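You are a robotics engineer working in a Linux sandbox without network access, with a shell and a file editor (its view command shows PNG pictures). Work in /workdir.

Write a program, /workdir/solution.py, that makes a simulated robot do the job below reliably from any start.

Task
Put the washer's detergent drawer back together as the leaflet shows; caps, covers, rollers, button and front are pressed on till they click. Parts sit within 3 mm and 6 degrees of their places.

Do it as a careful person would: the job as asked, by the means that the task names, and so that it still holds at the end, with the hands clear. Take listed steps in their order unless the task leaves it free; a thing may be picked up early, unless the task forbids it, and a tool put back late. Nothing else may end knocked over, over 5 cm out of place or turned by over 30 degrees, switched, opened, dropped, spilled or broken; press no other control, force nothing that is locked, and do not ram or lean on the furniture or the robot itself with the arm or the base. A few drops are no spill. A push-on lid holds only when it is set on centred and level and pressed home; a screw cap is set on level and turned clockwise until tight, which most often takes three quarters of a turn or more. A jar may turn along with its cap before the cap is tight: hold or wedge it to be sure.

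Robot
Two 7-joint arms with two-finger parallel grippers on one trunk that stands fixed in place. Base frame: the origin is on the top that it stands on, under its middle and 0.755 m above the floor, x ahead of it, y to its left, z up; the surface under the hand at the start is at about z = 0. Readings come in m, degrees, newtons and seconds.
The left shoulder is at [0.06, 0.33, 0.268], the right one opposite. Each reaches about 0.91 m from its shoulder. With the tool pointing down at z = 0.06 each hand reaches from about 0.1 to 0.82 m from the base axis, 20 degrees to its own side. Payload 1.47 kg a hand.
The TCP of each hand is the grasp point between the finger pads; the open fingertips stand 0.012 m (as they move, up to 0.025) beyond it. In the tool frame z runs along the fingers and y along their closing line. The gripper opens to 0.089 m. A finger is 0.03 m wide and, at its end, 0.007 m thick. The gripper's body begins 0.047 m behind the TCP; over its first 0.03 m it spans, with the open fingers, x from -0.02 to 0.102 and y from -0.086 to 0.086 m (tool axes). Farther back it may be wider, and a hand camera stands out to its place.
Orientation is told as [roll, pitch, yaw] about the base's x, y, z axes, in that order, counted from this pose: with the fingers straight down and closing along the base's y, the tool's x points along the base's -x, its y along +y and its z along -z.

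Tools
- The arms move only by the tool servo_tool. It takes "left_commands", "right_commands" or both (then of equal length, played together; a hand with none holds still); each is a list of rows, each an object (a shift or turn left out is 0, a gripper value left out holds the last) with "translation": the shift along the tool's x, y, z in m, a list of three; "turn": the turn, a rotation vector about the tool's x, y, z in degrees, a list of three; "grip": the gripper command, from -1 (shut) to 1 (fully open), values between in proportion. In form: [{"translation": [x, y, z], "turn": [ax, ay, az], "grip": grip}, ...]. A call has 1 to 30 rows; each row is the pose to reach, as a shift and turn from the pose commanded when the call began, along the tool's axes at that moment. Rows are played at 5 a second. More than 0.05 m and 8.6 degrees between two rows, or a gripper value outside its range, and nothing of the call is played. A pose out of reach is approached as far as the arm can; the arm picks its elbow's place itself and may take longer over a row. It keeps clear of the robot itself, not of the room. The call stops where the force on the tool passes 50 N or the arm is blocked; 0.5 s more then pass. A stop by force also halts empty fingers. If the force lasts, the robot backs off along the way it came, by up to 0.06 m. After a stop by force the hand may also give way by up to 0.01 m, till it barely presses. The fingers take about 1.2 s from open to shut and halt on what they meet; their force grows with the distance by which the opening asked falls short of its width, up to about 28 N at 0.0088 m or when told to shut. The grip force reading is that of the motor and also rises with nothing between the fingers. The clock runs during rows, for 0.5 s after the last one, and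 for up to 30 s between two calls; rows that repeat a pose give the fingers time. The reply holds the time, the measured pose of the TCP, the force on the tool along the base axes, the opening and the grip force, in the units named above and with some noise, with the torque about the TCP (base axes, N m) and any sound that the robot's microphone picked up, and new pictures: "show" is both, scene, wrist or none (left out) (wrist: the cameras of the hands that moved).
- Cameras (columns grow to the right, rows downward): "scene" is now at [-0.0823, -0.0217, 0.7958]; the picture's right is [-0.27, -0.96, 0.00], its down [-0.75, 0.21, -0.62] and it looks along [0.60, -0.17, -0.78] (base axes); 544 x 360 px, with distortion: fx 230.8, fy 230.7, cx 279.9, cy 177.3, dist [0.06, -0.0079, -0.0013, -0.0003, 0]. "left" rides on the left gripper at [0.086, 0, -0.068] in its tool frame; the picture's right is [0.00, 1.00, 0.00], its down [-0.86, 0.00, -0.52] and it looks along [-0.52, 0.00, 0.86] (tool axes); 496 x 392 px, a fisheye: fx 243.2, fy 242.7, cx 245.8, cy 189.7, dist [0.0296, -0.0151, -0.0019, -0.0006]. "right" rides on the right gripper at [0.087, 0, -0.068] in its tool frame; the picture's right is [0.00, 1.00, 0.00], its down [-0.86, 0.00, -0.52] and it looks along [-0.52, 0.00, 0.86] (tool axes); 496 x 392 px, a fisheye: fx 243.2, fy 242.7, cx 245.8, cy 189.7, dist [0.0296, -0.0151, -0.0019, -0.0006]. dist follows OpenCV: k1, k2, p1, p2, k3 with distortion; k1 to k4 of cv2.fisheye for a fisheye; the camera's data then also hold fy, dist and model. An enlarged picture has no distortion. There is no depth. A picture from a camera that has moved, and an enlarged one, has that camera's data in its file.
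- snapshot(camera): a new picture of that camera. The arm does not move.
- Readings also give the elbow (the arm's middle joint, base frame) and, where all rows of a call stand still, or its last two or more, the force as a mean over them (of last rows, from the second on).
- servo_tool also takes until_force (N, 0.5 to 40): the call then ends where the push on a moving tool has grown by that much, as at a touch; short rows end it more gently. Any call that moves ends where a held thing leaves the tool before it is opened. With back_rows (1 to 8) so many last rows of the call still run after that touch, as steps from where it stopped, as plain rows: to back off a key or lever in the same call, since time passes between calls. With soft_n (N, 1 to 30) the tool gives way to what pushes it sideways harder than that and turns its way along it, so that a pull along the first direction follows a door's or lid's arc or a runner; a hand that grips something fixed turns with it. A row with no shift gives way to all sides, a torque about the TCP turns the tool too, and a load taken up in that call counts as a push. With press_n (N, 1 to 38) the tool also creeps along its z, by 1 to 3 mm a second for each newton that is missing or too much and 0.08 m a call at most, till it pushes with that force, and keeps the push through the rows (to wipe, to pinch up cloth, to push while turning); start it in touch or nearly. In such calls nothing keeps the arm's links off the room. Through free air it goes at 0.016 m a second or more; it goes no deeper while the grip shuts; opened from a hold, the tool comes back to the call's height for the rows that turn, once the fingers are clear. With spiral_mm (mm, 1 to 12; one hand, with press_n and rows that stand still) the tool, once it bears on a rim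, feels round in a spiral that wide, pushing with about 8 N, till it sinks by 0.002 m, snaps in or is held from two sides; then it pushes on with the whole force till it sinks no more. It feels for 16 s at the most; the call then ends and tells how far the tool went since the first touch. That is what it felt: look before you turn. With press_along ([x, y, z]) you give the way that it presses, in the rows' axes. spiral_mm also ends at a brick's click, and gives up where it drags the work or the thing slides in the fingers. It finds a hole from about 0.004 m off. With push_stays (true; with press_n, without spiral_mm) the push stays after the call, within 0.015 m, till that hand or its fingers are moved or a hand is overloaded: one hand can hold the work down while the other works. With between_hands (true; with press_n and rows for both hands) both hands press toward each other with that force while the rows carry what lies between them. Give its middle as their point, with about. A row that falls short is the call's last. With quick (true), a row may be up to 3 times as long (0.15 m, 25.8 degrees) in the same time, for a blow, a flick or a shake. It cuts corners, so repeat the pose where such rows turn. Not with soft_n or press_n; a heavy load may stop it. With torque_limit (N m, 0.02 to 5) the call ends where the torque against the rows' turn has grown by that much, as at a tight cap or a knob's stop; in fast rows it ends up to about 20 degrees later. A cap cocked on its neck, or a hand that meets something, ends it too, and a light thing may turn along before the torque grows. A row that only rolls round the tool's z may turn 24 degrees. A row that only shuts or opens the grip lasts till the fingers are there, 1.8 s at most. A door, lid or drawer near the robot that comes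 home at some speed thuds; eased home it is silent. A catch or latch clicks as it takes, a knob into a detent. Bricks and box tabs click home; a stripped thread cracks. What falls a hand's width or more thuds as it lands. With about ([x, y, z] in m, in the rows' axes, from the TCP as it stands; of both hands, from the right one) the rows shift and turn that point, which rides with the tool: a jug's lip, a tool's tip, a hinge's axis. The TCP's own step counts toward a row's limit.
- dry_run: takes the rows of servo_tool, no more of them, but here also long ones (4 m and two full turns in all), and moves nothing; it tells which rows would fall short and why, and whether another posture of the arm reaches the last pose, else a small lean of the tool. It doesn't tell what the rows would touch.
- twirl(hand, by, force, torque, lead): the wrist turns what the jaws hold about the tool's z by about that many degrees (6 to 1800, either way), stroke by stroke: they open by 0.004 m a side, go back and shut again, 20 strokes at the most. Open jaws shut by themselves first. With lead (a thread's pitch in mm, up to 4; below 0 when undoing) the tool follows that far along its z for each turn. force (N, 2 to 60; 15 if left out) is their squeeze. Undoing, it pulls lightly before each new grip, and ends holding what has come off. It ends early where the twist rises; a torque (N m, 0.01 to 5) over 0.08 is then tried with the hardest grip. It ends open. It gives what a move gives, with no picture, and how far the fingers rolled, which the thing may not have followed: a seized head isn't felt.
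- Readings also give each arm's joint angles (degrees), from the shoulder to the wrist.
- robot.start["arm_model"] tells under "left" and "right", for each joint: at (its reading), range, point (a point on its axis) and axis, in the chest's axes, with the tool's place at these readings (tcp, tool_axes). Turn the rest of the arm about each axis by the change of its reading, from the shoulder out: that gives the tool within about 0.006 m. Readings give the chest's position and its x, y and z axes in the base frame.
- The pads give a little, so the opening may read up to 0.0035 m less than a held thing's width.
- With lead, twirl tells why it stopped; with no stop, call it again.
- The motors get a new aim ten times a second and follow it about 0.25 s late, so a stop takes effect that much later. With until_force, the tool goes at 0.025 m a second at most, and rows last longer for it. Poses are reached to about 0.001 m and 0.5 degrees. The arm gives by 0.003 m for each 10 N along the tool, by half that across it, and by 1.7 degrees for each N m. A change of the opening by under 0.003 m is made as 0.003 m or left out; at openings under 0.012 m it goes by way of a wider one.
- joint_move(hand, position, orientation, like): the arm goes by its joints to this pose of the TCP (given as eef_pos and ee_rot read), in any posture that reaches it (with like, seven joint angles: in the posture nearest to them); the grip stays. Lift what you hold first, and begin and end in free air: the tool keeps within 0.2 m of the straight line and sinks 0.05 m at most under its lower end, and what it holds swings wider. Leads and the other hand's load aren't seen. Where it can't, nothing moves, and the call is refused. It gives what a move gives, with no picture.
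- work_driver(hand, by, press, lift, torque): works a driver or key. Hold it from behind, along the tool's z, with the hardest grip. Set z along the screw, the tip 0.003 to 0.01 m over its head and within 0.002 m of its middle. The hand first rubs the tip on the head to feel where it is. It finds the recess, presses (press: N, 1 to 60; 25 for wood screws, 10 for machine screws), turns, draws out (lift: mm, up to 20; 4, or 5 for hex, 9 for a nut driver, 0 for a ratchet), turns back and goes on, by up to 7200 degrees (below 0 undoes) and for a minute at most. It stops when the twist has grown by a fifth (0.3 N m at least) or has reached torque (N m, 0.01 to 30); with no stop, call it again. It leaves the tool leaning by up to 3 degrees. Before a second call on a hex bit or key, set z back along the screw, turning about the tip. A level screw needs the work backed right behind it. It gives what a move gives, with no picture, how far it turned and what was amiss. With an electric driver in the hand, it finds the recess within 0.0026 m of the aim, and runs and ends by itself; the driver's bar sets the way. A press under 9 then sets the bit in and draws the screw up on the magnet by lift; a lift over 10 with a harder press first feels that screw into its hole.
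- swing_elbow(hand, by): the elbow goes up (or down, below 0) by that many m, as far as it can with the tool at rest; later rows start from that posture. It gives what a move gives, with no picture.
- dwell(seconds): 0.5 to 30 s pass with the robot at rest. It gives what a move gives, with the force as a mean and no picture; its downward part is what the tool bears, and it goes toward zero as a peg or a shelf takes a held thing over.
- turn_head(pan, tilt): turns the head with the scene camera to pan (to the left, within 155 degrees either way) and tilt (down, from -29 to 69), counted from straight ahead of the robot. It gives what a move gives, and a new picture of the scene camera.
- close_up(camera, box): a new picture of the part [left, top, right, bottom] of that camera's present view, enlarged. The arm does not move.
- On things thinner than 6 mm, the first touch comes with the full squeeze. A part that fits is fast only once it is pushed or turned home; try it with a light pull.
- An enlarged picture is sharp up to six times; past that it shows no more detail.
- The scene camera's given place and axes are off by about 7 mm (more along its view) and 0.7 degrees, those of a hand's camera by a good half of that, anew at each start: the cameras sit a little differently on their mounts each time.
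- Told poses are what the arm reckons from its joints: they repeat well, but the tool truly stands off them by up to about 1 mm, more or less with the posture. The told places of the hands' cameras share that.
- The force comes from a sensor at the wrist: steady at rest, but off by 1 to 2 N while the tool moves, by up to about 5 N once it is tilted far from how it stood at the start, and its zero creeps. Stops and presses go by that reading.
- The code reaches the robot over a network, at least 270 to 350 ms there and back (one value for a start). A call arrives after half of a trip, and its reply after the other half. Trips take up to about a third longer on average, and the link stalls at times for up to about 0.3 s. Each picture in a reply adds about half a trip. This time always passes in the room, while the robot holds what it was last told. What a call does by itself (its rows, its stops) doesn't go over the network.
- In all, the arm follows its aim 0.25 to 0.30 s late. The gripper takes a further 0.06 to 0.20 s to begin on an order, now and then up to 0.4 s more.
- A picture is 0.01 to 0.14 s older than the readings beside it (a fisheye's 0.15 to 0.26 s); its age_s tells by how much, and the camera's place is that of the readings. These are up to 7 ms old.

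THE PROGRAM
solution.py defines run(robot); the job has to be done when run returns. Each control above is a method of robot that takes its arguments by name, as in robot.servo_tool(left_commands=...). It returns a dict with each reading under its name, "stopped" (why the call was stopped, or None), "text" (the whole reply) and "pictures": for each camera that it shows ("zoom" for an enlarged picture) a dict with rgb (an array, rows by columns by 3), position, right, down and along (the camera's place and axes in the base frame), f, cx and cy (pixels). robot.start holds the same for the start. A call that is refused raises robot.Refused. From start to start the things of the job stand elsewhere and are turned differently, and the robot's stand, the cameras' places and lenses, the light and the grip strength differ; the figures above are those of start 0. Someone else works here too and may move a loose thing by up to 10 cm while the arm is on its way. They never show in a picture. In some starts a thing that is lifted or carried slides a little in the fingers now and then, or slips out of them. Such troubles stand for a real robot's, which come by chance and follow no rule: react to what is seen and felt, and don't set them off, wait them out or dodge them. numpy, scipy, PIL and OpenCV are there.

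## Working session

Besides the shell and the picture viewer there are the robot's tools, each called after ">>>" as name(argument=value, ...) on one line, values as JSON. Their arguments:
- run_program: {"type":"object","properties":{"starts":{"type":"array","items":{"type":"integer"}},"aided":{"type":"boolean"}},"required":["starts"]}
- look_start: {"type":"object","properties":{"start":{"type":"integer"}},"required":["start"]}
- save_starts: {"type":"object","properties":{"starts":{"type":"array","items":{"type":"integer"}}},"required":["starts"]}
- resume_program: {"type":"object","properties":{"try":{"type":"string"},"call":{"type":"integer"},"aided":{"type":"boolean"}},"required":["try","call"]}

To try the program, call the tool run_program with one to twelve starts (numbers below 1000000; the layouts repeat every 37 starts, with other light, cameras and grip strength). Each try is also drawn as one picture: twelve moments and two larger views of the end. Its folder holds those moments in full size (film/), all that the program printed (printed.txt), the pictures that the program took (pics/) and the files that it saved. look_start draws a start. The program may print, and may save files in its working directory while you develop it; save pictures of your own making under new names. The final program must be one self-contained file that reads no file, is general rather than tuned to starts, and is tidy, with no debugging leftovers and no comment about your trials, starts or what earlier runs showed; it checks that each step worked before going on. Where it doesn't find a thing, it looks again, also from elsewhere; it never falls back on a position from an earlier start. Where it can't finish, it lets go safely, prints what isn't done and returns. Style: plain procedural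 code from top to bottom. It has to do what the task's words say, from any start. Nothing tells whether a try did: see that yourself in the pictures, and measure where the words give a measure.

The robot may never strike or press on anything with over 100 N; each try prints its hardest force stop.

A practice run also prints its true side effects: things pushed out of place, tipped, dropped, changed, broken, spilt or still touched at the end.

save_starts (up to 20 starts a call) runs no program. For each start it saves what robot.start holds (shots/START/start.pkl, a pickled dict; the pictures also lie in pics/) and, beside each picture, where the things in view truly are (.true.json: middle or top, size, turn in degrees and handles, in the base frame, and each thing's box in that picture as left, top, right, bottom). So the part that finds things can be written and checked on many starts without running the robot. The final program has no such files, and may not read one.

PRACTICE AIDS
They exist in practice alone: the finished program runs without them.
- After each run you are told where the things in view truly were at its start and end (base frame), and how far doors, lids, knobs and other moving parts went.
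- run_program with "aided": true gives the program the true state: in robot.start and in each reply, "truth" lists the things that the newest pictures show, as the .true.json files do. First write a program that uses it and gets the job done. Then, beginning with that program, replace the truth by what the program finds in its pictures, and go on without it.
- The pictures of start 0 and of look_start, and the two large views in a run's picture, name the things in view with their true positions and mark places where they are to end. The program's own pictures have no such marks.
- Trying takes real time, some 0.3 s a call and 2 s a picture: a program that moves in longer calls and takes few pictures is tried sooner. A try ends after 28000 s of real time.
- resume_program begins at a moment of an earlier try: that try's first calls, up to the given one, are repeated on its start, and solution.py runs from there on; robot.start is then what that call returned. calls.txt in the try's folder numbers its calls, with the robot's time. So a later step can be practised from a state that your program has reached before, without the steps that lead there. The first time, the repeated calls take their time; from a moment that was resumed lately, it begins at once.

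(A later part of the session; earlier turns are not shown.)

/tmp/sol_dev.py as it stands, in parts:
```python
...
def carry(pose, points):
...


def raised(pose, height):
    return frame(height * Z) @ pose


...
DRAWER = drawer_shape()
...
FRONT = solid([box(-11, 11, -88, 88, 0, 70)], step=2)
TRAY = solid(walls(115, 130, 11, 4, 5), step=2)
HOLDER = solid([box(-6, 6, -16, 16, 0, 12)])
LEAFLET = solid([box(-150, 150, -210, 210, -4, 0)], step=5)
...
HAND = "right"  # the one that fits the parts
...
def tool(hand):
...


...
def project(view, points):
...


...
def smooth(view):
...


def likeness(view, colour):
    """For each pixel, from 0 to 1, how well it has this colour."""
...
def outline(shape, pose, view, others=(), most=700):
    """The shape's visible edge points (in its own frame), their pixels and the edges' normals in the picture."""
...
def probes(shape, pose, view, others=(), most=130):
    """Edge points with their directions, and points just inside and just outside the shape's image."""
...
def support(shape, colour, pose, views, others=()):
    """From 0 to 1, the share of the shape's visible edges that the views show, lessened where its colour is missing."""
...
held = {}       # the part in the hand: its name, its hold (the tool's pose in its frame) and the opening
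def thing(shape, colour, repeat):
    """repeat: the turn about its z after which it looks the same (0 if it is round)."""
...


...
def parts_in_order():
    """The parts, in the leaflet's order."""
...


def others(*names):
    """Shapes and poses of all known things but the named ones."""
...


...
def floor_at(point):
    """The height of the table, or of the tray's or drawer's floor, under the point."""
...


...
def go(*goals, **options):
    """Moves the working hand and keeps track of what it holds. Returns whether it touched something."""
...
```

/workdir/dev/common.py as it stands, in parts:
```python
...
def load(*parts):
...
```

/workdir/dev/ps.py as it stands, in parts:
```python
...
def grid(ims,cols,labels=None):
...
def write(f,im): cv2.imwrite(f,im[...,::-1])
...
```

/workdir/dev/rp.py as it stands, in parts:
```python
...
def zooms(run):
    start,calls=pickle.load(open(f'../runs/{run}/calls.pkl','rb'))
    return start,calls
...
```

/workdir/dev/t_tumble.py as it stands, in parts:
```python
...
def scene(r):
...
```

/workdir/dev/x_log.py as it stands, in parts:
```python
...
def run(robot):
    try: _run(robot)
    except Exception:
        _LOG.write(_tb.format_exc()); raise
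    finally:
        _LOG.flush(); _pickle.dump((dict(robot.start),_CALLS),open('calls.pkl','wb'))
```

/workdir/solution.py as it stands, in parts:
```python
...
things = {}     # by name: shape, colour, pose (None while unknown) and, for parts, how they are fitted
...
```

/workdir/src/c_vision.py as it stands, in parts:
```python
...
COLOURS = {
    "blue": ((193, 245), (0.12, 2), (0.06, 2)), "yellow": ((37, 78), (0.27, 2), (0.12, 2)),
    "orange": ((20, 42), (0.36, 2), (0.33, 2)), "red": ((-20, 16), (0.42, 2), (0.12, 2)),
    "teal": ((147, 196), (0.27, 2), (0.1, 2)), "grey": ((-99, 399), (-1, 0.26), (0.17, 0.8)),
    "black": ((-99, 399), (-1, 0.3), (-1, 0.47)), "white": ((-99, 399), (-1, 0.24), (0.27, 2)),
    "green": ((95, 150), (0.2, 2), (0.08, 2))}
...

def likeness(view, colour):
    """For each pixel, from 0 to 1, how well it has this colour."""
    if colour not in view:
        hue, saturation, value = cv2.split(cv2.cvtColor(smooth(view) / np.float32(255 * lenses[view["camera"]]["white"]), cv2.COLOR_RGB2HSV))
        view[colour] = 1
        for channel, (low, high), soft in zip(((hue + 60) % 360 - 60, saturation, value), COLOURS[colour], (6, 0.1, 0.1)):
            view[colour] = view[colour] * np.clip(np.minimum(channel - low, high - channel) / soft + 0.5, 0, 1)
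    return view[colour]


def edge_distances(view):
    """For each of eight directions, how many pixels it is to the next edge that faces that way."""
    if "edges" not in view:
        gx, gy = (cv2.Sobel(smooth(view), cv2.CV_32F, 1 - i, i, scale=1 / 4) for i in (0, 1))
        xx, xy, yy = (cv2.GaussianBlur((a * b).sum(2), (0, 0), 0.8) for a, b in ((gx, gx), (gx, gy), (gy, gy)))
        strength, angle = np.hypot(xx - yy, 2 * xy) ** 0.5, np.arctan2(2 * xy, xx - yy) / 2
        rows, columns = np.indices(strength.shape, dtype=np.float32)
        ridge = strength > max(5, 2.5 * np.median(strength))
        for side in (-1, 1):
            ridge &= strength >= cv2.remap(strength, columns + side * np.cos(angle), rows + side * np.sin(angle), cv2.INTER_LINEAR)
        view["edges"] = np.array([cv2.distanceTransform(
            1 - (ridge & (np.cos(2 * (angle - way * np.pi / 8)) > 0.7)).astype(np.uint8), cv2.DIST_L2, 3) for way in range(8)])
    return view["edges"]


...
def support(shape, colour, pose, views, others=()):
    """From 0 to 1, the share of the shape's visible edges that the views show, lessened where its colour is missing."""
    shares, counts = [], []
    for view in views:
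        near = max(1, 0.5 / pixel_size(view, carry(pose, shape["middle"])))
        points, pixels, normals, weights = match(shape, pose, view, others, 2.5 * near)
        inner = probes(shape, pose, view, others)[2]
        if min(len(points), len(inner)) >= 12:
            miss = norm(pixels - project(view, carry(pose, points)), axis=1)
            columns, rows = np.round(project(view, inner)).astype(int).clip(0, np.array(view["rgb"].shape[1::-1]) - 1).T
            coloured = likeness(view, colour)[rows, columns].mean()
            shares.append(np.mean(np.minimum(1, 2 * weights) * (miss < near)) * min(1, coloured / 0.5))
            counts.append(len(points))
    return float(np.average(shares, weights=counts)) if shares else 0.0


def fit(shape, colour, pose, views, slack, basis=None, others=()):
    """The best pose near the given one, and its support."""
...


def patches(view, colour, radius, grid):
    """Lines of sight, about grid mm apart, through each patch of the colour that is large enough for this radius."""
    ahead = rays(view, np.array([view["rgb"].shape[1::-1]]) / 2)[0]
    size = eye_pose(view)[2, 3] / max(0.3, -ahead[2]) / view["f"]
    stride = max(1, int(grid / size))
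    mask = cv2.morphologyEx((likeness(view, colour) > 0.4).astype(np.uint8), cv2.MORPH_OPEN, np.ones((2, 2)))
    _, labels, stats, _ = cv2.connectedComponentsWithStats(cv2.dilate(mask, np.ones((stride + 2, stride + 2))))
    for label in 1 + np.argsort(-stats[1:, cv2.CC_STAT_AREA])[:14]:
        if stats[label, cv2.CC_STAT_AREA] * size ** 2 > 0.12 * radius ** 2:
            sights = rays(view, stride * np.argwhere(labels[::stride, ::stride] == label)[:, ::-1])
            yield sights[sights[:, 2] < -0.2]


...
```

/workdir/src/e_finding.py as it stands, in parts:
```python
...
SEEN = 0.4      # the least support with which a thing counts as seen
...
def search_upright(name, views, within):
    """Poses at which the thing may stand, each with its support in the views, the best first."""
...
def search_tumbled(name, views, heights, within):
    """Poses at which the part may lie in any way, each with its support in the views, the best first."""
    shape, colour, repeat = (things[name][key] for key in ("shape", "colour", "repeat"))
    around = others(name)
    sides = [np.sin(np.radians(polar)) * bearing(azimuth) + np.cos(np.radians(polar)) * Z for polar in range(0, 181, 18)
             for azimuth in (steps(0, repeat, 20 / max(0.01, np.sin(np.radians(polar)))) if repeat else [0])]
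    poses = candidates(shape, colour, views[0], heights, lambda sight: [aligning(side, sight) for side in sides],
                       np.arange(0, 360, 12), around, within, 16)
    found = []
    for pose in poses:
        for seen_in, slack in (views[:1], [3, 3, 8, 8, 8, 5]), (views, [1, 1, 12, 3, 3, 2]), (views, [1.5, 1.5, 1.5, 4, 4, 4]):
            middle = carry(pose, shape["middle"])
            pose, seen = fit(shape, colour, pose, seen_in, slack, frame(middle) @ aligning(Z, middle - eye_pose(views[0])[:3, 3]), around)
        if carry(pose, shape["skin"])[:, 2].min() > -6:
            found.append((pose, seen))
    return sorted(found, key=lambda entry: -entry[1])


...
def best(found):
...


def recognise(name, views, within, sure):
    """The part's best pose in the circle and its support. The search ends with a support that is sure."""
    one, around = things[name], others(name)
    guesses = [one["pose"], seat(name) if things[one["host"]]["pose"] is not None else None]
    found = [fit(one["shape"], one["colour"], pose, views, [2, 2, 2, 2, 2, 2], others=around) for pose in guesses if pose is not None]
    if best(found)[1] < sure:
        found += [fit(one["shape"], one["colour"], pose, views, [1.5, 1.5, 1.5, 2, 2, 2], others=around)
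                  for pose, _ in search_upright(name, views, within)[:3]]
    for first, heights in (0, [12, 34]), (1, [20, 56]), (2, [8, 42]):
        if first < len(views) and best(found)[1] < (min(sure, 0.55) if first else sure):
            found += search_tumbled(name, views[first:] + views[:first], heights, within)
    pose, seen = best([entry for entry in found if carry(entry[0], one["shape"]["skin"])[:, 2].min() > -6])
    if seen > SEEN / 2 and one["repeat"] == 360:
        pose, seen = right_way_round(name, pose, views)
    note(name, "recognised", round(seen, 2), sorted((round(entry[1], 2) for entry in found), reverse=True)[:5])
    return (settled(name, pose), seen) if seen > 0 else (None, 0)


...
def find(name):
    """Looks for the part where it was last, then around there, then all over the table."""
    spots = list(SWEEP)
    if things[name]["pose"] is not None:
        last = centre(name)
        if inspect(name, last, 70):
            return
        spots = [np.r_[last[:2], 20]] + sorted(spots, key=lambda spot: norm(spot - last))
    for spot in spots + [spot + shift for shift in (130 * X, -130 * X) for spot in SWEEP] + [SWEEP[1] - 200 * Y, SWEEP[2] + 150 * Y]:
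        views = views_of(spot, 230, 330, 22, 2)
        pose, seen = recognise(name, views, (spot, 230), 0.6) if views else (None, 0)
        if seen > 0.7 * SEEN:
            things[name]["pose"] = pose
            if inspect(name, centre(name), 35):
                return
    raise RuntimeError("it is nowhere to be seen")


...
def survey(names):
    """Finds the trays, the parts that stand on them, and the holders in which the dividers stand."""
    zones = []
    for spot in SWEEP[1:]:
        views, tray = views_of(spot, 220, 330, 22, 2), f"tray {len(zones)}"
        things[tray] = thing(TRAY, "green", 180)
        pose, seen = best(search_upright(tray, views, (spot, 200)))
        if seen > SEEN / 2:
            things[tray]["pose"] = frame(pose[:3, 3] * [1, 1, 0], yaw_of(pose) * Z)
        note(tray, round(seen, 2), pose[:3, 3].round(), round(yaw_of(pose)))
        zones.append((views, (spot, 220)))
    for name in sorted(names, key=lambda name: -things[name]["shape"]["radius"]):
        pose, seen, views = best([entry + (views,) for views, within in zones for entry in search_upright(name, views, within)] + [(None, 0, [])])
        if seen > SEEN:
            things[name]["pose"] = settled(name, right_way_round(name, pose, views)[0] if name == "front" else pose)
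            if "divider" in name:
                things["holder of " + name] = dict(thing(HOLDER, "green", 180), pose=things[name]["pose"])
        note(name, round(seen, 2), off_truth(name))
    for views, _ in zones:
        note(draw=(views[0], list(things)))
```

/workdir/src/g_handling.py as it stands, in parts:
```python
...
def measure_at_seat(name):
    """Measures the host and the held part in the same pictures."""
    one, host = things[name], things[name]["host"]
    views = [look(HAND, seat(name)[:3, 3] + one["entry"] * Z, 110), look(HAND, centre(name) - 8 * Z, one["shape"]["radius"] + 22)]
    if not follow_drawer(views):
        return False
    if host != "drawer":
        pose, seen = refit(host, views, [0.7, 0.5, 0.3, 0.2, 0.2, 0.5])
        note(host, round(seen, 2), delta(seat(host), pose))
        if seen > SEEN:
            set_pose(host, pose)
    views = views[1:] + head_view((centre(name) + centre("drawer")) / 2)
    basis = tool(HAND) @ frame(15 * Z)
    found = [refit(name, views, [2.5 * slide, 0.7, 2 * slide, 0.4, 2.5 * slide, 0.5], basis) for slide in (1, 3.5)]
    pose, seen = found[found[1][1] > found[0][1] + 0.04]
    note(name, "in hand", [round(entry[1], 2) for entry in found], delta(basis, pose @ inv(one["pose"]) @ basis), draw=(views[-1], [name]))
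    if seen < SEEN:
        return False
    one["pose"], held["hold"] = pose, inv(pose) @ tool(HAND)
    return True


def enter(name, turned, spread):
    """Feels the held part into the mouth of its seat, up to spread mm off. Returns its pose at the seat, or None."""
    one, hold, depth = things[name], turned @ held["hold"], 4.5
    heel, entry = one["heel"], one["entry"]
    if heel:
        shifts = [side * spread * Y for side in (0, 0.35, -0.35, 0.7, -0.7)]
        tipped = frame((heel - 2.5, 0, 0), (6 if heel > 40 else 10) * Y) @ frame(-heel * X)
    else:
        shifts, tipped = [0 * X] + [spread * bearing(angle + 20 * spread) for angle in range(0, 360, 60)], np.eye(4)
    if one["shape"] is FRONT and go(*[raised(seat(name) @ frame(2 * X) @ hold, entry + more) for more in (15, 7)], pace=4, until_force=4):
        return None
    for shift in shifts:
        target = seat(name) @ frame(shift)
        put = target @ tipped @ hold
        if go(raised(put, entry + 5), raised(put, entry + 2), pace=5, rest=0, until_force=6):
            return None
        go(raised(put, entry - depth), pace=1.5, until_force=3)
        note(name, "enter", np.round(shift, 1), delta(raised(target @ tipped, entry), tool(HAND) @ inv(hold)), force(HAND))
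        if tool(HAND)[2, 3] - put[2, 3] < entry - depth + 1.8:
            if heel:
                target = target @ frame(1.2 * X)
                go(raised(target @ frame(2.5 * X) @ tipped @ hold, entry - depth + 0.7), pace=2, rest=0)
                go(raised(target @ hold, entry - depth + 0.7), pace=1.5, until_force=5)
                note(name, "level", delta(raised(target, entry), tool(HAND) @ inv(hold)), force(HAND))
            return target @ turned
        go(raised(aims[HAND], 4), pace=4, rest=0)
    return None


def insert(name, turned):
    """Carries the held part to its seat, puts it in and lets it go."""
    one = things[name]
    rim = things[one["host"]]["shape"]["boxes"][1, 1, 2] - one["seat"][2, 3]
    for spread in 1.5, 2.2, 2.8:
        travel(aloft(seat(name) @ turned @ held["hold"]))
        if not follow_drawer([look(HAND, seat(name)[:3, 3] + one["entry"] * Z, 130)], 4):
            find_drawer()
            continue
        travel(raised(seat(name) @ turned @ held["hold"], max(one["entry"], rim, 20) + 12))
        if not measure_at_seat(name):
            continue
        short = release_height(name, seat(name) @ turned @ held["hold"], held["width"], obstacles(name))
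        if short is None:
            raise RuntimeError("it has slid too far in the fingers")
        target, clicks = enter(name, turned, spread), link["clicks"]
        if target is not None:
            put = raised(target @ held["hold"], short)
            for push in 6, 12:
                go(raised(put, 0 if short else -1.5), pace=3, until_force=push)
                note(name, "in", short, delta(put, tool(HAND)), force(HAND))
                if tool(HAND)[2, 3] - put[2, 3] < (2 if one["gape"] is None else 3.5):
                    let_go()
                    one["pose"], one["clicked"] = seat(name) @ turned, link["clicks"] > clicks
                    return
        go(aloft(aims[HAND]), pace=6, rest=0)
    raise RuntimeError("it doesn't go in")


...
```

View /workdir/dev/a.png

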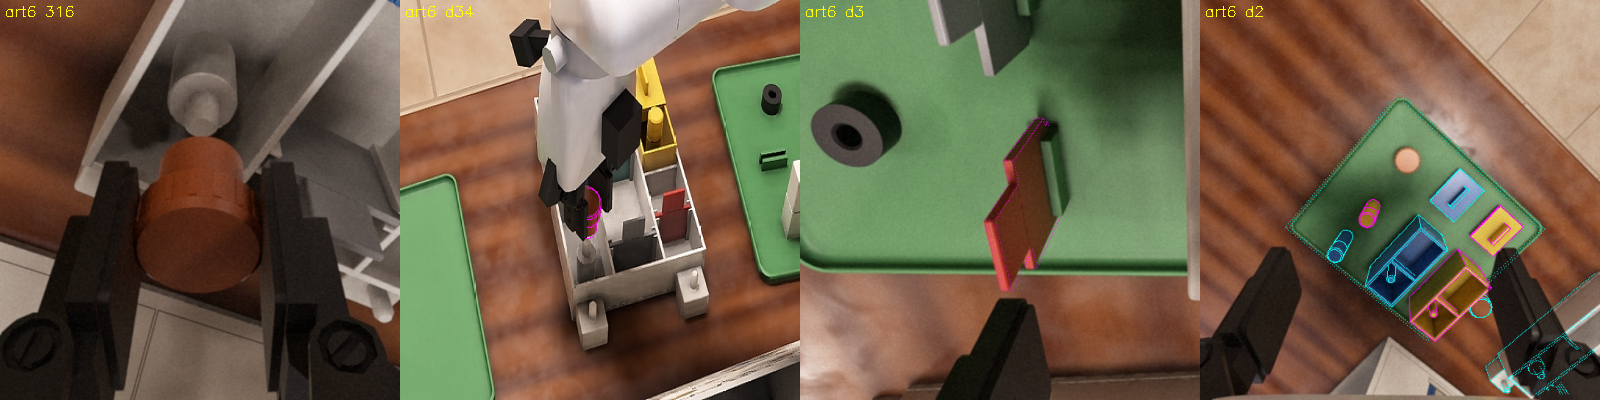

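```bash
cd /workdir/dev; cat >> x_log.py <<'E'
_FITS=[]
_refit=refit
def refit(name,views,slack,basis=None):
    pose,seen=_refit(name,views,slack,basis)
    if name!='drawer' and 'lenses' in globals():
        _FITS.append(dict(call=len(_CALLS),name=name,pose=pose,seen=seen,held=bool(held),views=[{k:v[k] for k in('rgb','f','centre','told','camera','robot')} for v in views],
          lenses={c:{k:l[k].copy() for k in('correction','white')} for c,l in lenses.items()},poses={n:t['pose'] for n,t in things.items()}))
    return pose,seen
E
sed -i "s/_pickle.dump((dict(robot.start),_CALLS),open('calls.pkl','wb'))/_pickle.dump((dict(robot.start),_CALLS,_FITS),open('calls.pkl','wb'))/" x_log.py
sed -i "s/start,calls=pickle.load(open(f'..\/runs\/{run}\/calls.pkl','rb'))/start,calls=pickle.load(open(f'..\/runs\/{run}\/calls.pkl','rb'))[:2]/" rp.py
cat > replay.py <<'E'
import sys,os,pickle
run=sys.argv[1]; d='/workdir/runs/'+run
start,calls=pickle.load(open(d+'/calls.pkl','rb'))[:2]
class R:
    class Refused(Exception): pass
    def __init__(s): s.start=start; s.i=0
    def dry_run(s,**k): return {'text':'every row is in reach'}
    def __getattr__(s,n):
        def f(**k):
            c=calls[s.i]; s.i+=1; assert c[0]==n,(s.i,c[0],n); return c[2]
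        return f
src=open(d+'/solution.py').read().split('# ---- development only')[0]+open('/workdir/dev/x_log.py').read()
os.makedirs('/tmp/rp/'+run,exist_ok=True); os.chdir('/tmp/rp/'+run)
g={}; exec(compile(src,'sol','exec'),g); g['run'](R())
E
export OMP_NUM_THREADS=1 OPENBLAS_NUM_THREADS=1; du -sh ../runs/018_start6; df -h /workdir /tmp | tail -2; time ( (python3 replay.py 018_start4; python3 replay.py 018_start10) >/tmp/o1 2>&1 & (python3 replay.py 018_start0; python3 replay.py 018_start6) > /tmp/o2 2>&1; wait); tail -n 3 /tmp/o1 /tmp/o2
```

```text
289M	../runs/018_start6
/dev/vda        252G  3.3G   78G   5% /
/dev/vda        252G  3.3G   78G   5% /
==> /tmp/o1 <==
grey divider: stopped in row 9 (right hand): the held thing left the tool; the commanded pose is now the measured one
blue cover: the fingers haven't got it properly
The drawer is back together.

==> /tmp/o2 <==
button: stopped in row 12 (right hand): the held thing left the tool; the commanded pose is now the measured one
button: the fingers haven't got it properly
Not fitted: button, left roller, right roller, front
real	5m24.437s
user	8m32.015s
sys	0m5.219s
```

```bash
cd /workdir/dev; cat > fits.py <<'E'
from common import *
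G=load();globals().update(G)
def fits(paths):
    for p in paths:
        s,c,F=pickle.load(open(p,'rb'))
        for f in F:
            things.clear(); things.update(parts_in_order(),drawer=thing(DRAWER,'white',360))
            for n,q in f['poses'].items():
                if n not in things: things[n]=thing(TRAY if 'tray' in n else LEAFLET if 'leaf' in n else HOLDER,'green',180)
                things[n]['pose']=q
            for k,l in f['lenses'].items(): lenses[k]=l
            f['run']=p.split('/')[-2]; yield f
if __name__=='__main__':
  S={}
  for f in fits(glob.glob('/tmp/rp/*/calls.pkl')):
    n=f['name']; o=things[n]
    if f['seen']<0.15: continue
    for v in f['views']:
        inner=probes(o['shape'],f['pose'],v,others(n))[2]
        if len(inner)<12: continue
        c,r=np.round(project(v,inner)).astype(int).clip(0,np.array(v['rgb'].shape[1::-1])-1).T
        hsv=cv2.cvtColor(smooth(v)/np.float32(255*lenses[v['camera']]['white']),cv2.COLOR_RGB2HSV)[r,c]; hsv[:,0]=(hsv[:,0]+60)%360-60
        S.setdefault((o['colour'],v['camera'],f['held']),[]).append(np.r_[np.median(hsv,0),likeness(v,o['colour'])[r,c].mean(),support(o['shape'],o['colour'],f['pose'],[v],others(n))])
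  for k in sorted(S):
    a=np.array(S[k]); print(k,len(a),' '.join('%s %.2f..%.2f'%(n,a[:,i].min(),a[:,i].max()) for i,n in enumerate(('h','s','v','like','sup'))))
E
python3 fits.py
```

```text
('black', 'right', False) 18 h -3.12..223.49 s 0.06..0.20 v 0.09..0.28 like 0.63..1.00 sup 0.74..0.99
('black', 'right', True) 12 h 21.90..26.27 s 0.10..0.24 v 0.05..0.08 like 0.69..0.92 sup 0.69..0.86
('black', 'scene', False) 6 h 22.94..26.24 s 0.07..0.15 v 0.13..0.22 like 0.75..0.98 sup 0.65..0.78
('black', 'scene', True) 12 h 21.15..28.08 s 0.25..0.41 v 0.05..0.09 like 0.27..0.64 sup 0.49..0.66
('blue', 'right', False) 38 h 206.42..218.95 s 0.60..0.75 v 0.30..0.72 like 0.77..1.00 sup 0.59..0.98
('blue', 'right', True) 40 h 215.98..219.54 s 0.51..0.73 v 0.27..0.50 like 0.65..1.00 sup 0.49..0.96
('blue', 'scene', False) 12 h 216.73..219.96 s 0.49..0.72 v 0.32..0.60 like 0.93..1.00 sup 0.68..0.87
('blue', 'scene', True) 24 h 217.77..220.41 s 0.48..0.69 v 0.33..0.45 like 0.89..1.00 sup 0.60..0.84
('grey', 'right', False) 14 h 26.09..220.81 s 0.04..0.24 v 0.26..0.39 like 0.56..1.00 sup 0.70..0.97
('grey', 'right', True) 12 h 26.62..40.70 s 0.07..0.26 v 0.10..0.15 like 0.37..0.47 sup 0.40..0.68
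('grey', 'scene', False) 4 h 23.83..213.55 s 0.03..0.05 v 0.30..0.42 like 0.84..0.98 sup 0.58..0.69
('grey', 'scene', True) 12 h 25.65..228.02 s 0.02..0.10 v 0.30..0.46 like 0.95..1.00 sup 0.67..0.79
('orange', 'right', False) 29 h 19.47..121.68 s 0.42..0.75 v 0.30..0.73 like 0.00..0.84 sup 0.00..0.93
('orange', 'right', True) 54 h 17.51..19.36 s 0.70..0.77 v 0.25..0.36 like 0.09..0.25 sup 0.15..0.44
('orange', 'scene', False) 3 h 18.34..19.83 s 0.63..0.67 v 0.36..0.49 like 0.17..0.41 sup 0.28..0.64
('orange', 'scene', True) 54 h 18.20..20.47 s 0.67..0.74 v 0.30..0.53 like 0.10..0.53 sup 0.15..0.78
('red', 'right', False) 12 h 2.22..17.62 s 0.56..0.75 v 0.28..0.43 like 0.43..0.83 sup 0.77..0.95
('red', 'right', True) 8 h 6.77..8.81 s 0.69..0.83 v 0.13..0.18 like 0.45..0.56 sup 0.46..0.82
('red', 'scene', False) 4 h 3.73..4.35 s 0.55..0.59 v 0.35..0.45 like 0.72..0.87 sup 0.60..0.76
('red', 'scene', True) 8 h 3.53..4.64 s 0.54..0.72 v 0.36..0.51 like 0.74..0.93 sup 0.67..0.85
('teal', 'right', False) 12 h 155.37..190.83 s 0.31..0.57 v 0.25..0.42 like 0.59..0.89 sup 0.72..0.98
('teal', 'right', True) 8 h 149.70..175.11 s 0.25..0.33 v 0.08..0.23 like 0.13..0.51 sup 0.15..0.83
('teal', 'scene', False) 4 h 177.22..190.24 s 0.34..0.40 v 0.30..0.43 like 0.76..0.83 sup 0.55..0.71
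('teal', 'scene', True) 8 h 172.97..191.02 s 0.30..0.42 v 0.31..0.42 like 0.65..0.88 sup 0.68..0.83
('white', 'right', False) 9 h 192.15..215.57 s 0.05..0.11 v 0.55..0.88 like 0.85..1.00 sup 0.68..1.00
('white', 'right', True) 6 h 197.99..205.91 s 0.07..0.11 v 0.65..0.80 like 0.77..0.84 sup 0.81..0.95
('white', 'scene', False) 3 h 206.07..216.47 s 0.07..0.11 v 0.62..0.64 like 0.96..0.98 sup 0.87..0.91
('white', 'scene', True) 6 h 31.55..216.49 s 0.06..0.13 v 0.62..0.67 like 0.93..1.00 sup 0.70..0.88
('yellow', 'right', False) 38 h 41.45..131.63 s 0.37..0.82 v 0.41..0.76 like 0.00..1.00 sup 0.00..0.97
('yellow', 'right', True) 40 h 39.84..44.63 s 0.67..0.79 v 0.29..0.63 like 0.59..0.95 sup 0.42..0.97
('yellow', 'scene', False) 12 h 40.01..45.55 s 0.56..0.77 v 0.42..0.65 like 0.79..1.00 sup 0.63..0.90
('yellow', 'scene', True) 24 h 39.14..47.24 s 0.60..0.73 v 0.38..0.57 like 0.71..1.00 sup 0.59..0.87
```

```bash
cd /workdir/runs; for s in 4 0; do awk '{ if($3=="drawer" && $4!="found"){x=$5; gsub(/\[/,"",x); if(x*x+$6*$6>0.8) print prev" => "$0} else if($3!="head" && $3!="TEXT") prev=$0}' 018_start$s/log.txt | cut -c1-200 | sed 's/  */ /g'; done; grep -h -A3 "cup enter\|cover enter" 018_start0/log.txt | grep -v drawer | sed 's/  */ /g' | cut -c1-120;  grep -h " enter " 018_start*/log.txt | grep -v "enter \[0. 0. 0.\]" | sed 's/  */ /g' | cut -c1-120; grep -h " in hand" 018_start{0,4}/log.txt | cut -d' ' -f3- | sed 's/in hand \[[^]]*\]//; s/<.*//' | tr '\n' ';'
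```

```text
67 156 grey divider in 0 [-0.1 -0.9 -1.0 -0.0 -0.0 -0.2] [0.4 0. 1.4] => 71 161 drawer 0.8 [1.6 0.2 -0.1 -0.0 0.0 0.2]
90 196 teal divider in 0 [0.2 -1.0 -0.2 -0.0 -0.0 0.1] [-0.9 -0.7 4.3] => 94 201 drawer 0.83 [1.0 0.1 -0.4 -0.0 0.2 0.0]
115 237 blue cup in 0 [0.9 0.1 -0.1 0.1 -0.2 0.1] [ 0.4 -0.4 2.8] => 119 242 drawer 0.78 [1.8 0.2 0.1 0.0 0.1 -0.2]
140 278 yellow cup in 0 [1.2 0.4 -0.3 -0.1 -0.1 0.0] [0.1 0.1 4.3] => 144 283 drawer 0.72 [1.6 -0.2 0.1 -0.0 -0.0 0.2]
172 334 blue cap press [ 0.2 -0.5 18.7] [-0.1 0.1 -1.2] 1 => 175 337 drawer 0.83 [-1.3 -1.0 -1.0 -0.1 0.1 0.0]
184 352 yellow cap gripped 18.0 [-0.1 -0.3 0.5] => 187 359 drawer 0.71 [1.2 1.2 0.6 0.2 -0.0 -0.1]
217 412 blue cover gripped 4.0 [0.1 0. 0.8] => 220 418 drawer 0.64 [1.0 0.4 -0.3 -0.1 -0.0 -0.0]
239 450 blue cover press [ 1.5 -0.1 20.6] [ 0. -0.1 -1.4] 1 => 242 454 drawer 0.71 [1.1 -0.4 -0.2 -0.1 -0.0 -0.3]
413 769 front press [ 1.8 -1. 12.3] [-0.3 -0.2 -1.4] 1 => 416 772 drawer 0.67 [-0.4 1.3 -0.8 0.1 0.1 -0.1]
70 165 grey divider in 0 [-0.0 -1.1 -2.1 -0.1 -0.2 -0.3] [-2.7 -0.9 6.1] => 73 170 drawer 0.82 [2.2 0.1 0.1 0.0 -0.0 -0.4]
81 184 grey divider in 0 [-0.1 -1.8 -2.1 0.1 -0.3 -0.4] [-3.4 -1.3 8.2] => 84 190 drawer 0.85 [1.4 -0.1 -0.2 -0.0 -0.0 -0.4]
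98 212 grey divider in 0 [-0.0 -2.0 -1.9 0.1 -0.1 -0.3] [-2.5 -1.1 7.9] => 102 218 drawer 0.84 [1.0 1.1 -0.1 -0.1 -0.0 -0.5]
128 265 teal divider in 0 [1.8 -1.2 -1.7 -0.1 -0.2 -0.3] [-1.5 -0.7 4.6] => 132 270 drawer 0.87 [0.9 0.7 0.1 -0.0 0.1 -0.5]
153 308 blue cup in 0 [0.5 0.4 -0.2 0.0 -0.1 -0.2] [0.1 0.1 3. ] => 157 314 drawer 0.78 [1.4 0.1 -0.3 -0.0 0.0 -0.1]
178 352 yellow cup in 0 [0.1 -0.0 -0.2 -0.2 0.1 0.1] [-0.1 0.2 2.3] => 182 357 drawer 0.77 [1.3 0.1 0.0 0.0 0.0 0.3]
308 613 yellow cover press [ 2. -0.2 18.3] [-0.3 -0. -1.8] 1 => 311 616 drawer 0.77 [1.0 0.7 -0.3 0.2 -0.1 0.2]
150 301 blue cup enter [0. 0. 0.] [0.5 -0.4 -4.9 -0.1 0.1 0.2] [-0.1 0.1 -0.6]
152 305 blue cup level [-0.6 -0.5 -4.2 0.0 0.2 0.2] [-0.2 0.1 -0.6]
153 308 blue cup in 0 [0.5 0.4 -0.2 0.0 -0.1 -0.2] [0.1 0.1 3. ]
--
175 345 yellow cup enter [0. 0. 0.] [1.0 -0.3 -4.8 0.2 0.0 -0.1] [-0.4 0. -0.8]
177 348 yellow cup level [-0.3 -0.3 -3.9 0.0 -0.1 -0.1] [ 0. 0.4 -0.6]
178 352 yellow cup in 0 [0.1 -0.0 -0.2 -0.2 0.1 0.1] [-0.1 0.2 2.3]
--
261 526 blue cover enter [0. 0. 0.] [1.1 0.3 -4.3 0.0 -0.3 0.1] [-0.1 -0.3 -0.2]
263 530 blue cover level [0.3 0.3 -3.4 0.0 -0.3 -0.0] [ 0.1 -0.1 -0.3]
264 532 blue cover in 0 [1.0 -0.5 -2.6 0.0 0.2 0.0] [-0.2 -0.2 0.9]
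269 543 blue cover touch True 1.7
--
295 588 yellow cover enter [0. 0. 0.] [1.1 0.0 -4.1 -0.1 -0.2 0.3] [ 0.2 0.3 -0.3]
297 591 yellow cover level [0.1 -0.0 -2.8 0.1 -0.3 0.1] [ 0. 0.2 -0.3]
298 593 yellow cover in 0 [0.8 -0.1 -2.7 0.1 0.2 -0.1] [-0.1 0.2 1. ]
303 604 yellow cover touch True 2.0
68 160 grey divider enter [1.3 0.7 0. ] [-0.1 0.6 -4.8 -0.0 0.1 0.2] [-0.4 0.2 -0.4]
93 202 grey divider enter [1.6 2.3 0. ] [1.0 0.1 2.3 -0.0 -0.0 0.2] [-0.1 -0.1 0.1]
96 207 grey divider enter [-1.2 2.5 0. ] [0.9 -0.1 -4.4 -0.1 -0.1 0.3] [ 0.6 0.2 -0.2]
123 255 teal divider enter [1.3 0.7 0. ] [0.9 -1.9 -1.1 0.0 0.0 0.2] [-0.2 -0.1 0.6]
126 260 teal divider enter [0. 1.5 0. ] [0.0 -1.0 -3.1 0.1 0.1 0.3] [-0.5 0.3 -0.1]
red divider  [-0.2 1.2 -1.2 -0.1 -0.8 -0.5] ;grey divider  [-0.1 0.4 -2.0 -0.1 -0.7 -1.0] ;grey divider  [-0.1 -0.0 -0.2 0.1 0.2 -0.1] ;grey divider  [0.1 -0.3 -0.0 -0.0 0.2 -0.1] ;teal divider  [1.6 -0.0 -1.1 -0.1 -1.5 -1.3] ;blue cup  [-0.5 1.0 0.2 0.0 -0.1 0.2] ;yellow cup  [-0.4 0.8 0.2 -0.3 -0.2 0.0] ;blue cap  [0.4 1.3 -0.8 0.9 -0.0 -0.1] ;yellow cap  [0.2 1.3 -0.4 0.8 0.2 -0.1] ;blue cover  [0.1 0.3 -0.1 0.2 -0.2 -0.1] ;yellow cover  [-0.0 0.7 -0.1 0.3 -1.0 -0.1] ;button  [-1.1 1.5 0.3 -0.0 0.1 0.2] ;left roller  [0.2 0.7 -0.4 0.2 0.3 0.1] ;right roller  [0.0 0.8 -0.6 -0.0 0.3 -0.0] ;front  [1.1 -1.1 1.1 0.1 -0.3 -0.2] ;red divider  [0.3 -0.8 -1.2 0.1 -0.4 -0.3] ;grey divider  [0.6 0.1 -1.2 0.6 -0.2 0.5] ;teal divider  [-0.4 -0.7 -1.0 -0.0 0.0 -0.4] ;blue cup  [-0.1 0.4 0.1 0.1 -0.2 -0.0] ;yellow cup  [-0.2 -0.2 -0.1 -0.4 -0.1 0.0] ;blue cap  [1.1 0.8 -0.7 0.8 0.2 -0.2] ;yellow cap  [0.2 0.7 -0.4 1.3 0.2 -0.3] ;blue cover  [-0.2 -0.2 0.2 0.4 -0.5 0.4] ;yellow cover  [0.4 0.0 -0.5 0.5 -1.7 0.4] ;button  [0.0 0.7 -0.7 -0.0 0.5 0.1] ;left roller  [0.1 -0.6 -0.7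 -0.0 0.2 0.2] ;right roller  [-0.0 -1.0 -0.2 0.0 0.4 0.5] ;front  [1.2 -0.7 0.4 0.1 -0.6 -0.0] ;
```

```bash
cd /workdir/runs; sed -n '/grey divider plan/,/teal divider after/p' 018_start0/log.txt | cut -d' ' -f1,3- | sed 's/  */ /g' | cut -c1-130; grep -h calibrated 018_start*/log.txt; cd ../dev; python3 rp.py 4 018_start0:62:63:d7:d8
```

```text
48 grey divider plan True 0
52 grey divider seen 0.91 [0.5 -0.5 -0.1 0.3 -0.1 0.7] off [-0.0, -1.1, 0.0] yaw -0.5 tilt 0 [ 504. -454. 71. -0. 0. 0. 91.] 3 <d6
55 grey divider down False False [-0.1 0.1 -0.4 -0.1 -0.1 0.0]
56 grey divider gripped 3.0 [-0.2 0.3 -0.1]
59 drawer 0.85 [0.3 -0.6 -0.2 -0.1 -0.1 -0.0]
62 drawer 0.76 [-0.2 0.1 0.3 -0.1 0.0 0.0]
63 head 0.84 [0.0 -0.0 0.0 0.0 0.0 -0.0]
63 grey divider in hand [0.59, 0.58] [-0.1 0.4 -2.0 -0.1 -0.7 -1.0] <d7>
65 grey divider enter [0. 0. 0.] [-0.0 -0.2 -2.1 -0.0 0.1 0.2] [-0.4 0.3 -0.2]
68 grey divider enter [1.3 0.7 0. ] [-0.1 0.6 -4.8 -0.0 0.1 0.2] [-0.4 0.2 -0.4]
69 grey divider in 0 [-0.2 -0.7 -2.2 -0.1 0.0 -0.2] [-0.4 0.3 0.1]
70 grey divider in 0 [-0.0 -1.1 -2.1 -0.1 -0.2 -0.3] [-2.7 -0.9 6.1]
73 drawer 0.82 [2.2 0.1 0.1 0.0 -0.0 -0.4]
76 drawer 0.75 [0.2 0.0 0.0 -0.0 -0.0 0.0]
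77 head 0.84 [0.0 0.0 0.0 0.0 -0.0 0.0]
77 grey divider in hand [0.58, 0.58] [-0.1 -0.0 -0.2 0.1 0.2 -0.1] <d8>
79 grey divider enter [0. 0. 0.] [0.4 -0.0 -4.5 0.1 -0.1 0.2] [-0.4 -0.1 -0.4]
80 grey divider in 0 [-0.2 -0.8 -2.2 0.0 -0.1 -0.2] [-0.4 0.2 0.1]
81 grey divider in 0 [-0.1 -1.8 -2.1 0.1 -0.3 -0.4] [-3.4 -1.3 8.2]
84 drawer 0.85 [1.4 -0.1 -0.2 -0.0 -0.0 -0.4]
87 drawer 0.77 [0.0 -0.0 0.1 0.0 0.0 0.0]
88 head 0.86 [0.0 0.0 0.0 -0.0 0.0 -0.0]
88 grey divider in hand [0.59, 0.58] [0.1 -0.3 -0.0 -0.0 0.2 -0.1] <d9>
90 grey divider enter [0. 0. 0.] [0.7 -0.0 -2.1 -0.0 -0.0 0.2] [-0.5 0. -0.4]
93 grey divider enter [1.6 2.3 0. ] [1.0 0.1 2.3 -0.0 -0.0 0.2] [-0.1 -0.1 0.1]
96 grey divider enter [-1.2 2.5 0. ] [0.9 -0.1 -4.4 -0.1 -0.1 0.3] [ 0.6 0.2 -0.2]
97 grey divider in 0 [0.0 -1.2 -2.2 0.0 0.0 -0.2] [-0.3 0.3 0.4]
98 grey divider in 0 [-0.0 -2.0 -1.9 0.1 -0.1 -0.3] [-2.5 -1.1 7.9]
102 drawer 0.84 [1.0 1.1 -0.1 -0.1 -0.0 -0.5]
103 head 0.85 [0.0 0.0 -0.0 -0.0 -0.0 0.0]
103 grey divider after 0.72 [0.4 0.1 0.3 -0.4 1.2 179.6] off [0.5, -0.3, -0.2] yaw 0.4 tilt 0 <d10>
103 teal divider plan True 0
107 teal divider seen 0.84 [0.0 0.9 -1.1 -0.3 0.1 -0.5] off [0.0, -1.0, 0.0] yaw 0.7 tilt 0 [ 506. -534. 70. -0. 0. 0. 91.] 3 <d11
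110 teal divider down False False [0.6 0.3 -0.0 0.4 0.0 0.2]
111 teal divider gripped 3.0 [-0.6 0. 0.1]
114 drawer 0.9 [-0.4 0.1 0.0 0.0 0.0 0.1]
117 drawer 0.87 [0.2 -0.3 0.2 0.0 0.0 -0.0]
118 head 0.84 [0.0 -0.0 0.0 0.0 0.0 -0.0]
118 teal divider in hand [0.72, 0.75] [1.6 -0.0 -1.1 -0.1 -1.5 -1.3] <d12>
120 teal divider enter [0. 0. 0.] [0.3 -0.7 -2.6 0.1 0.1 0.2] [-0.1 0.1 0. ]
123 teal divider enter [1.3 0.7 0. ] [0.9 -1.9 -1.1 0.0 0.0 0.2] [-0.2 -0.1 0.6]
126 teal divider enter [0. 1.5 0. ] [0.0 -1.0 -3.1 0.1 0.1 0.3] [-0.5 0.3 -0.1]
127 teal divider in 0 [2.0 -1.1 -34.1 -0.0 -0.1 -0.2] [-0.2 0.2 -0.4]
128 teal divider in 0 [1.8 -1.2 -1.7 -0.1 -0.2 -0.3] [-1.5 -0.7 4.6]
132 drawer 0.87 [0.9 0.7 0.1 -0.0 0.1 -0.5]
133 head 0.88 [0.0 0.0 0.0 -0.0 -0.0 0.0]
133 teal divider after 0.76 [0.3 0.2 -0.3 -0.3 -0.2 -0.8] off [0.2, -0.0, -0.3] yaw 0.5 tilt 0 <d13>
14 32 calibrated 0.82 [-2.5 -6.3 2.1 0.6 0.2 -0.2] off [0.4, -0.0, -0.5] yaw 0.1 tilt 0
14 31 calibrated 0.84 [-1.8 -2.9 -2.5 -0.2 0.0 0.2] off [0.9, 0.8, -0.5] yaw 0.5 tilt 0
15 32 calibrated 0.79 [4.6 4.0 11.4 0.7 -0.2 -0.1] off [1.8, -0.5, -0.5] yaw 0.0 tilt 0
14 31 calibrated 0.83 [5.2 -3.0 -11.2 0.1 -0.5 -0.1] off [0.9, -0.7, -0.5] yaw -0.2 tilt 0
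```

```bash
cd /workdir/dev; cat > t8.py <<'E'
from fits import *
ims=[];lab=[]
for f in fits(['/tmp/rp/018_start0/calls.pkl','/tmp/rp/018_start4/calls.pkl']):
    n=f['name']
    if f['held'] and 'divider' in n and (f['run'],n) not in lab and len(ims)<8 and 'red' not in n:
        lab+= [(f['run'],n)]*2
        for v in f['views']:
            px=outline(things[n]['shape'],f['pose'],v,others(n))[1]; c=px.mean(0).astype(int); h=int(np.ptp(px,axis=0).max()*0.7)+5
            im=np.pad(v['rgb'],((200,200),(200,200),(0,0)))[200+c[1]-h:200+c[1]+h,200+c[0]-h:200+c[0]+h]; k=400/(2*h)
            im=cv2.resize(im,(400,400),interpolation=cv2.INTER_CUBIC); im=(255*(im/255.)**0.6).astype(np.uint8)
            for u in ((px-c+h+0.5)*k-0.5).round().astype(int): cv2.circle(im,tuple(map(int,u)),0,(255,0,255),1)
            ims.append(im)
write('a.png',grid(ims,4,[l[0][-6:]+l[1] for l in lab]))
E
python3 t8.py
```

```text
(no output)
```

View /workdir/dev/a.png

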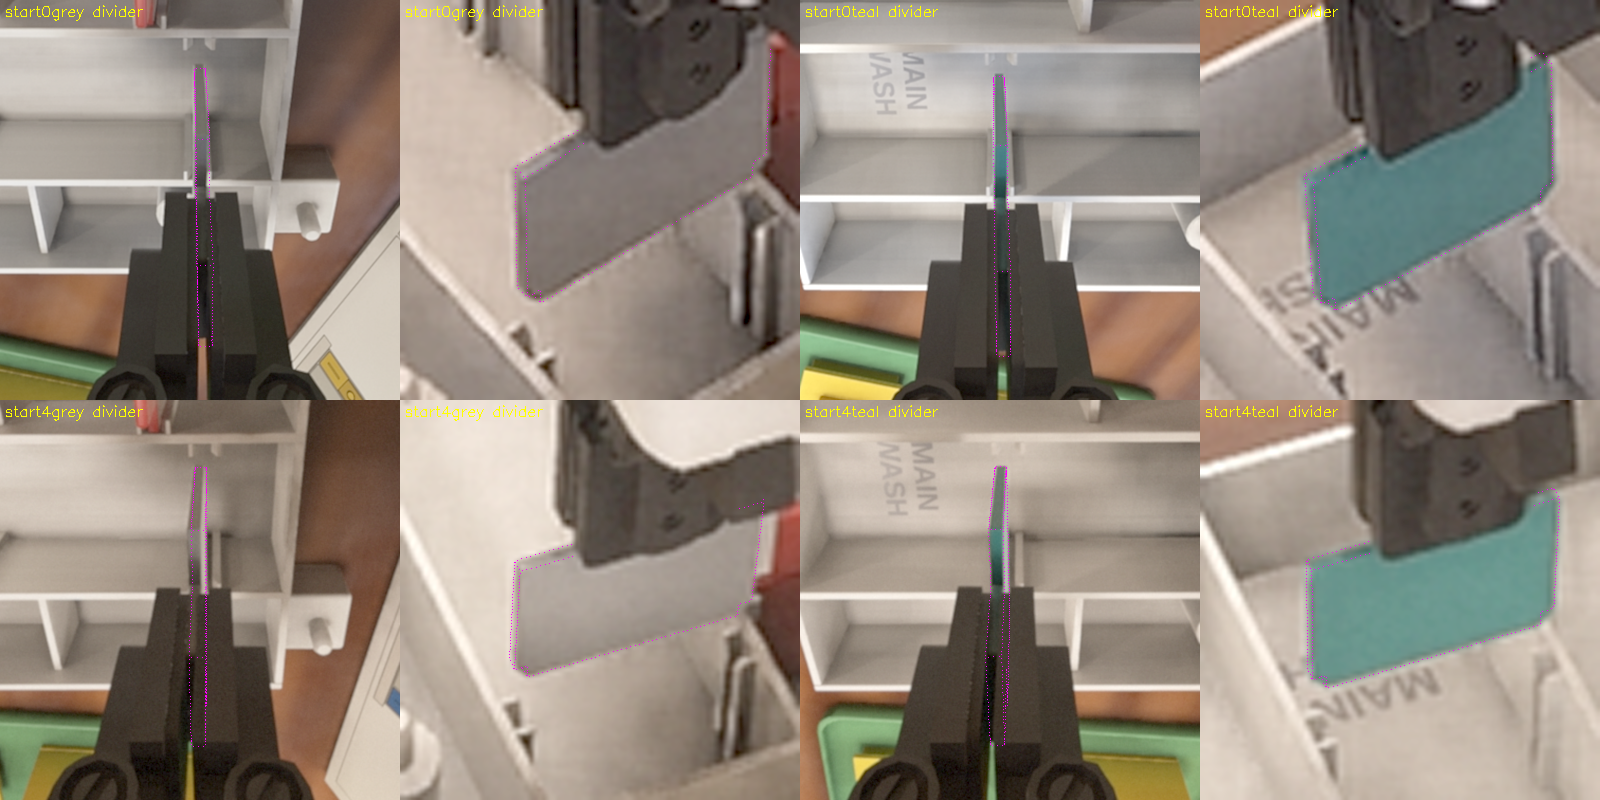

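```bash
cd /workdir; python3 - <<'E'
p='src/c_vision.py'; s=open(p).read()
a=s.index('def likeness('); b=s.index('def edge_distances(')
s=s[:a]+'''def likeness(view, colour):
    """For each pixel: 1 if it has this colour, 0.5 if it may have it in shade or glare, else 0."""
    if colour not in view:
        picture = smooth(view) / np.float32(255 * lenses[view["camera"]]["white"])
        hue, saturation, value = cv2.split(cv2.cvtColor(picture, cv2.COLOR_RGB2HSV))
        beyond = np.array([np.maximum(low - channel, channel - high) / soft for channel, (low, high), soft
                           in zip(((hue + 60) % 360 - 60, saturation, value), COLOURS[colour], (6, 0.1, 0.1))])
        view[colour] = sum(np.clip(give - beyond, 0, 1).prod(0) for give in (0.5, 1.8)) / 2
    return view[colour]


'''+s[b:]
s=s.replace("min(1, coloured / 0.5))","min(1, coloured / 0.72))").replace("(likeness(view, colour) > 0.4)","(likeness(view, colour) > 0.7)")
s=s.replace('"orange": ((20, 42), (0.36, 2), (0.33, 2))','"orange": ((19, 40), (0.33, 2), (0.33, 2))')
open(p,'w').write(s)
p='src/e_finding.py'; s=open(p).read()
s=s.replace('''def recognise(''','''def possible(name, pose):
    """Whether the part can lie so: not in the table, nor where another of its shape is."""
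    shape = things[name]["shape"]
    return carry(pose, shape["skin"])[:, 2].min() > -6 and not any(
        other is shape and norm(carry(place, shape["middle"]) - carry(pose, shape["middle"])) < 6 for other, place in others(name))


def recognise(''')
s=s.replace('''if carry(entry[0], one["shape"]["skin"])[:, 2].min() > -6])''','''if possible(name, entry[0])])''')
s=s.replace('''        if carry(pose, shape["skin"])[:, 2].min() > -6:
            found.append((pose, seen))''','''        found.append((pose, seen))''')
s=s.replace('''    for name in sorted(names, key=lambda name: -things[name]["shape"]["radius"]):
        pose, seen, views = best([entry + (views,) for views, within in zones for entry in search_upright(name, views, within)] + [(None, 0, [])])
''','''    for name in sorted(names, key=lambda name: (-things[name]["shape"]["radius"], things[name]["colour"] == "grey")):
        pose, seen, views = best([(None, 0, [])] + [(pose, seen, views) for views, within in zones for pose, seen in search_upright(name, views, within)
                                                    if possible(name, pose) and floor_at(pose[:3, 3]) > 4])
''')
s=s.replace('''    if best(found)[1] < sure:
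        found += [fit(''','''    found = [entry for entry in found if possible(name, entry[0])]
    if best(found)[1] < sure:
        found += [fit(''')
open(p,'w').write(s)
p='src/g_handling.py'; s=open(p).read()
s=s.replace('''go(raised(put, entry - depth), pace=1.5, until_force=3)''','''go(raised(put, entry - depth), pace=1.5, until_force=3 if heel or one["shape"] is FRONT else 7)''')
s=s.replace('''< (2 if one["gape"] is None else 3.5):''','''< 3.5:''')
s=s.replace('''[2.5 * slide, 0.7, 2 * slide, 0.4, 2.5 * slide, 0.5]''','''[2.5 * slide, 0.7, 2 * slide, 0.2, 2.5 * slide, 0.15]''')
s=s.replace('''    if seen < SEEN:
        return False
    one["pose"], held["hold"] = pose, inv(pose) @ tool(HAND)
    return True''','''    if seen > 0.7 * SEEN:
        one["pose"], held["hold"] = pose, inv(pose) @ tool(HAND)
    return True''')
s=s.replace('''"""Measures the host and the held part in the same pictures."""''','''"""Measures the host and the held part in the same pictures. Returns whether they show the drawer."""''')
open(p,'w').write(s)
E
cd dev; python3 - <<'E'
from common import *
import json
ims=[];lab=[]
for s in (2,3,7,11,18,22,24,26,31,33,34,35,36,0,5):
    st=pickle.load(open(f'../shots/{s}/start.pkl','rb')); im=np.asarray(st['pictures']['scene']['rgb'])
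    T=json.load(open(glob.glob(f'../shots/{s}/pics/*scene.true.json')[0])); T=T if isinstance(T,list) else T.get('things',T)
    t=[t for t in T if 'leaflet' in t['name']]
    if t: print(s,{k:v for k,v in t[0].items() if k in('centre','size','yaw','tilt','foot_top_z')})
    ims.append(im[20:280,110:430]);lab.append(str(s))
write('a.png',grid(ims,5,lab))
E
ls ../runs/00[3-9]* ../runs/010* | head -60 | tr '\n' ' '
```

```text
2 {'centre': [0.609, -0.21, 0.099], 'size': [0.42, 0.193, 0.265], 'yaw': 98.0, 'tilt': 89, 'foot_top_z': [0.0, 0.198]}
3 {'centre': [0.423, -0.146, 0.104], 'size': [0.42, 0.193, 0.265], 'yaw': 109.0, 'tilt': 107, 'foot_top_z': [-0.039, 0.246]}
7 {'centre': [0.643, -0.239, 0.097], 'size': [0.42, 0.193, 0.265], 'yaw': 104.0, 'tilt': 90, 'foot_top_z': [0.0, 0.195]}
11 {'centre': [0.421, -0.145, 0.104], 'size': [0.42, 0.193, 0.265], 'yaw': 108.0, 'tilt': 107, 'foot_top_z': [-0.039, 0.246]}
18 {'centre': [0.526, -0.238, 0.094], 'size': [0.42, 0.193, 0.265], 'yaw': 95.0, 'tilt': 108, 'foot_top_z': [-0.038, 0.226]}
22 {'centre': [0.463, -0.165, 0.097], 'size': [0.42, 0.193, 0.265], 'yaw': 127.0, 'tilt': 106, 'foot_top_z': [-0.039, 0.232]}
24 {'centre': [0.537, -0.174, 0.109], 'size': [0.42, 0.193, 0.265], 'yaw': 122.0, 'tilt': 102, 'foot_top_z': [-0.03, 0.248]}
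26 {'centre': [0.419, -0.144, 0.103], 'size': [0.42, 0.193, 0.265], 'yaw': 109.0, 'tilt': 107, 'foot_top_z': [-0.039, 0.245]}
31 {'centre': [0.636, -0.214, 0.105], 'size': [0.42, 0.193, 0.265], 'yaw': 97.0, 'tilt': 86, 'foot_top_z': [0.0, 0.209]}
33 {'centre': [0.425, -0.146, 0.104], 'size': [0.42, 0.193, 0.265], 'yaw': 109.0, 'tilt': 107, 'foot_top_z': [-0.039, 0.246]}
34 {'centre': [0.421, -0.145, 0.103], 'size': [0.42, 0.193, 0.265], 'yaw': 109.0, 'tilt': 107, 'foot_top_z': [-0.039, 0.245]}
35 {'centre': [0.609, -0.205, 0.099], 'size': [0.42, 0.193, 0.265], 'yaw': 98.0, 'tilt': 89, 'foot_top_z': [0.0, 0.198]}
36 {'centre': [0.63, -0.225, 0.097], 'size': [0.42, 0.193, 0.265], 'yaw': 105.0, 'tilt': 90, 'foot_top_z': [0.0, 0.195]}
0 {'centre': [0.26, -0.142, 0.133], 'size': [0.42, 0.193, 0.265], 'yaw': 90.0, 'tilt': 0, 'foot_top_z': [0.0, 0.265]}
5 {'centre': [0.26, -0.15, 0.133], 'size': [0.42, 0.193, 0.265], 'yaw': 90.0, 'tilt': 0, 'foot_top_z': [0.0, 0.265]}
../runs/003_start22: calls.txt film film.png pics printed.txt solution.py  ../runs/004_start5: calls.txt film film.png pics printed.txt shots.pkl solution.py  ../runs/005_start5: calls.txt film film.png pics printed.txt shots.pkl solution.py  ../runs/006_start2: calls.txt film film.png pics printed.txt shots.pkl solution.py  ../runs/006_start3: calls.txt film film.png pics printed.txt shots.pkl solution.py  ../runs/006_start5: calls.txt film film.png pics printed.txt shots.pkl solution.py  ../runs/007_start3: calls.txt film film.png pics printed.txt solution.py 
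```

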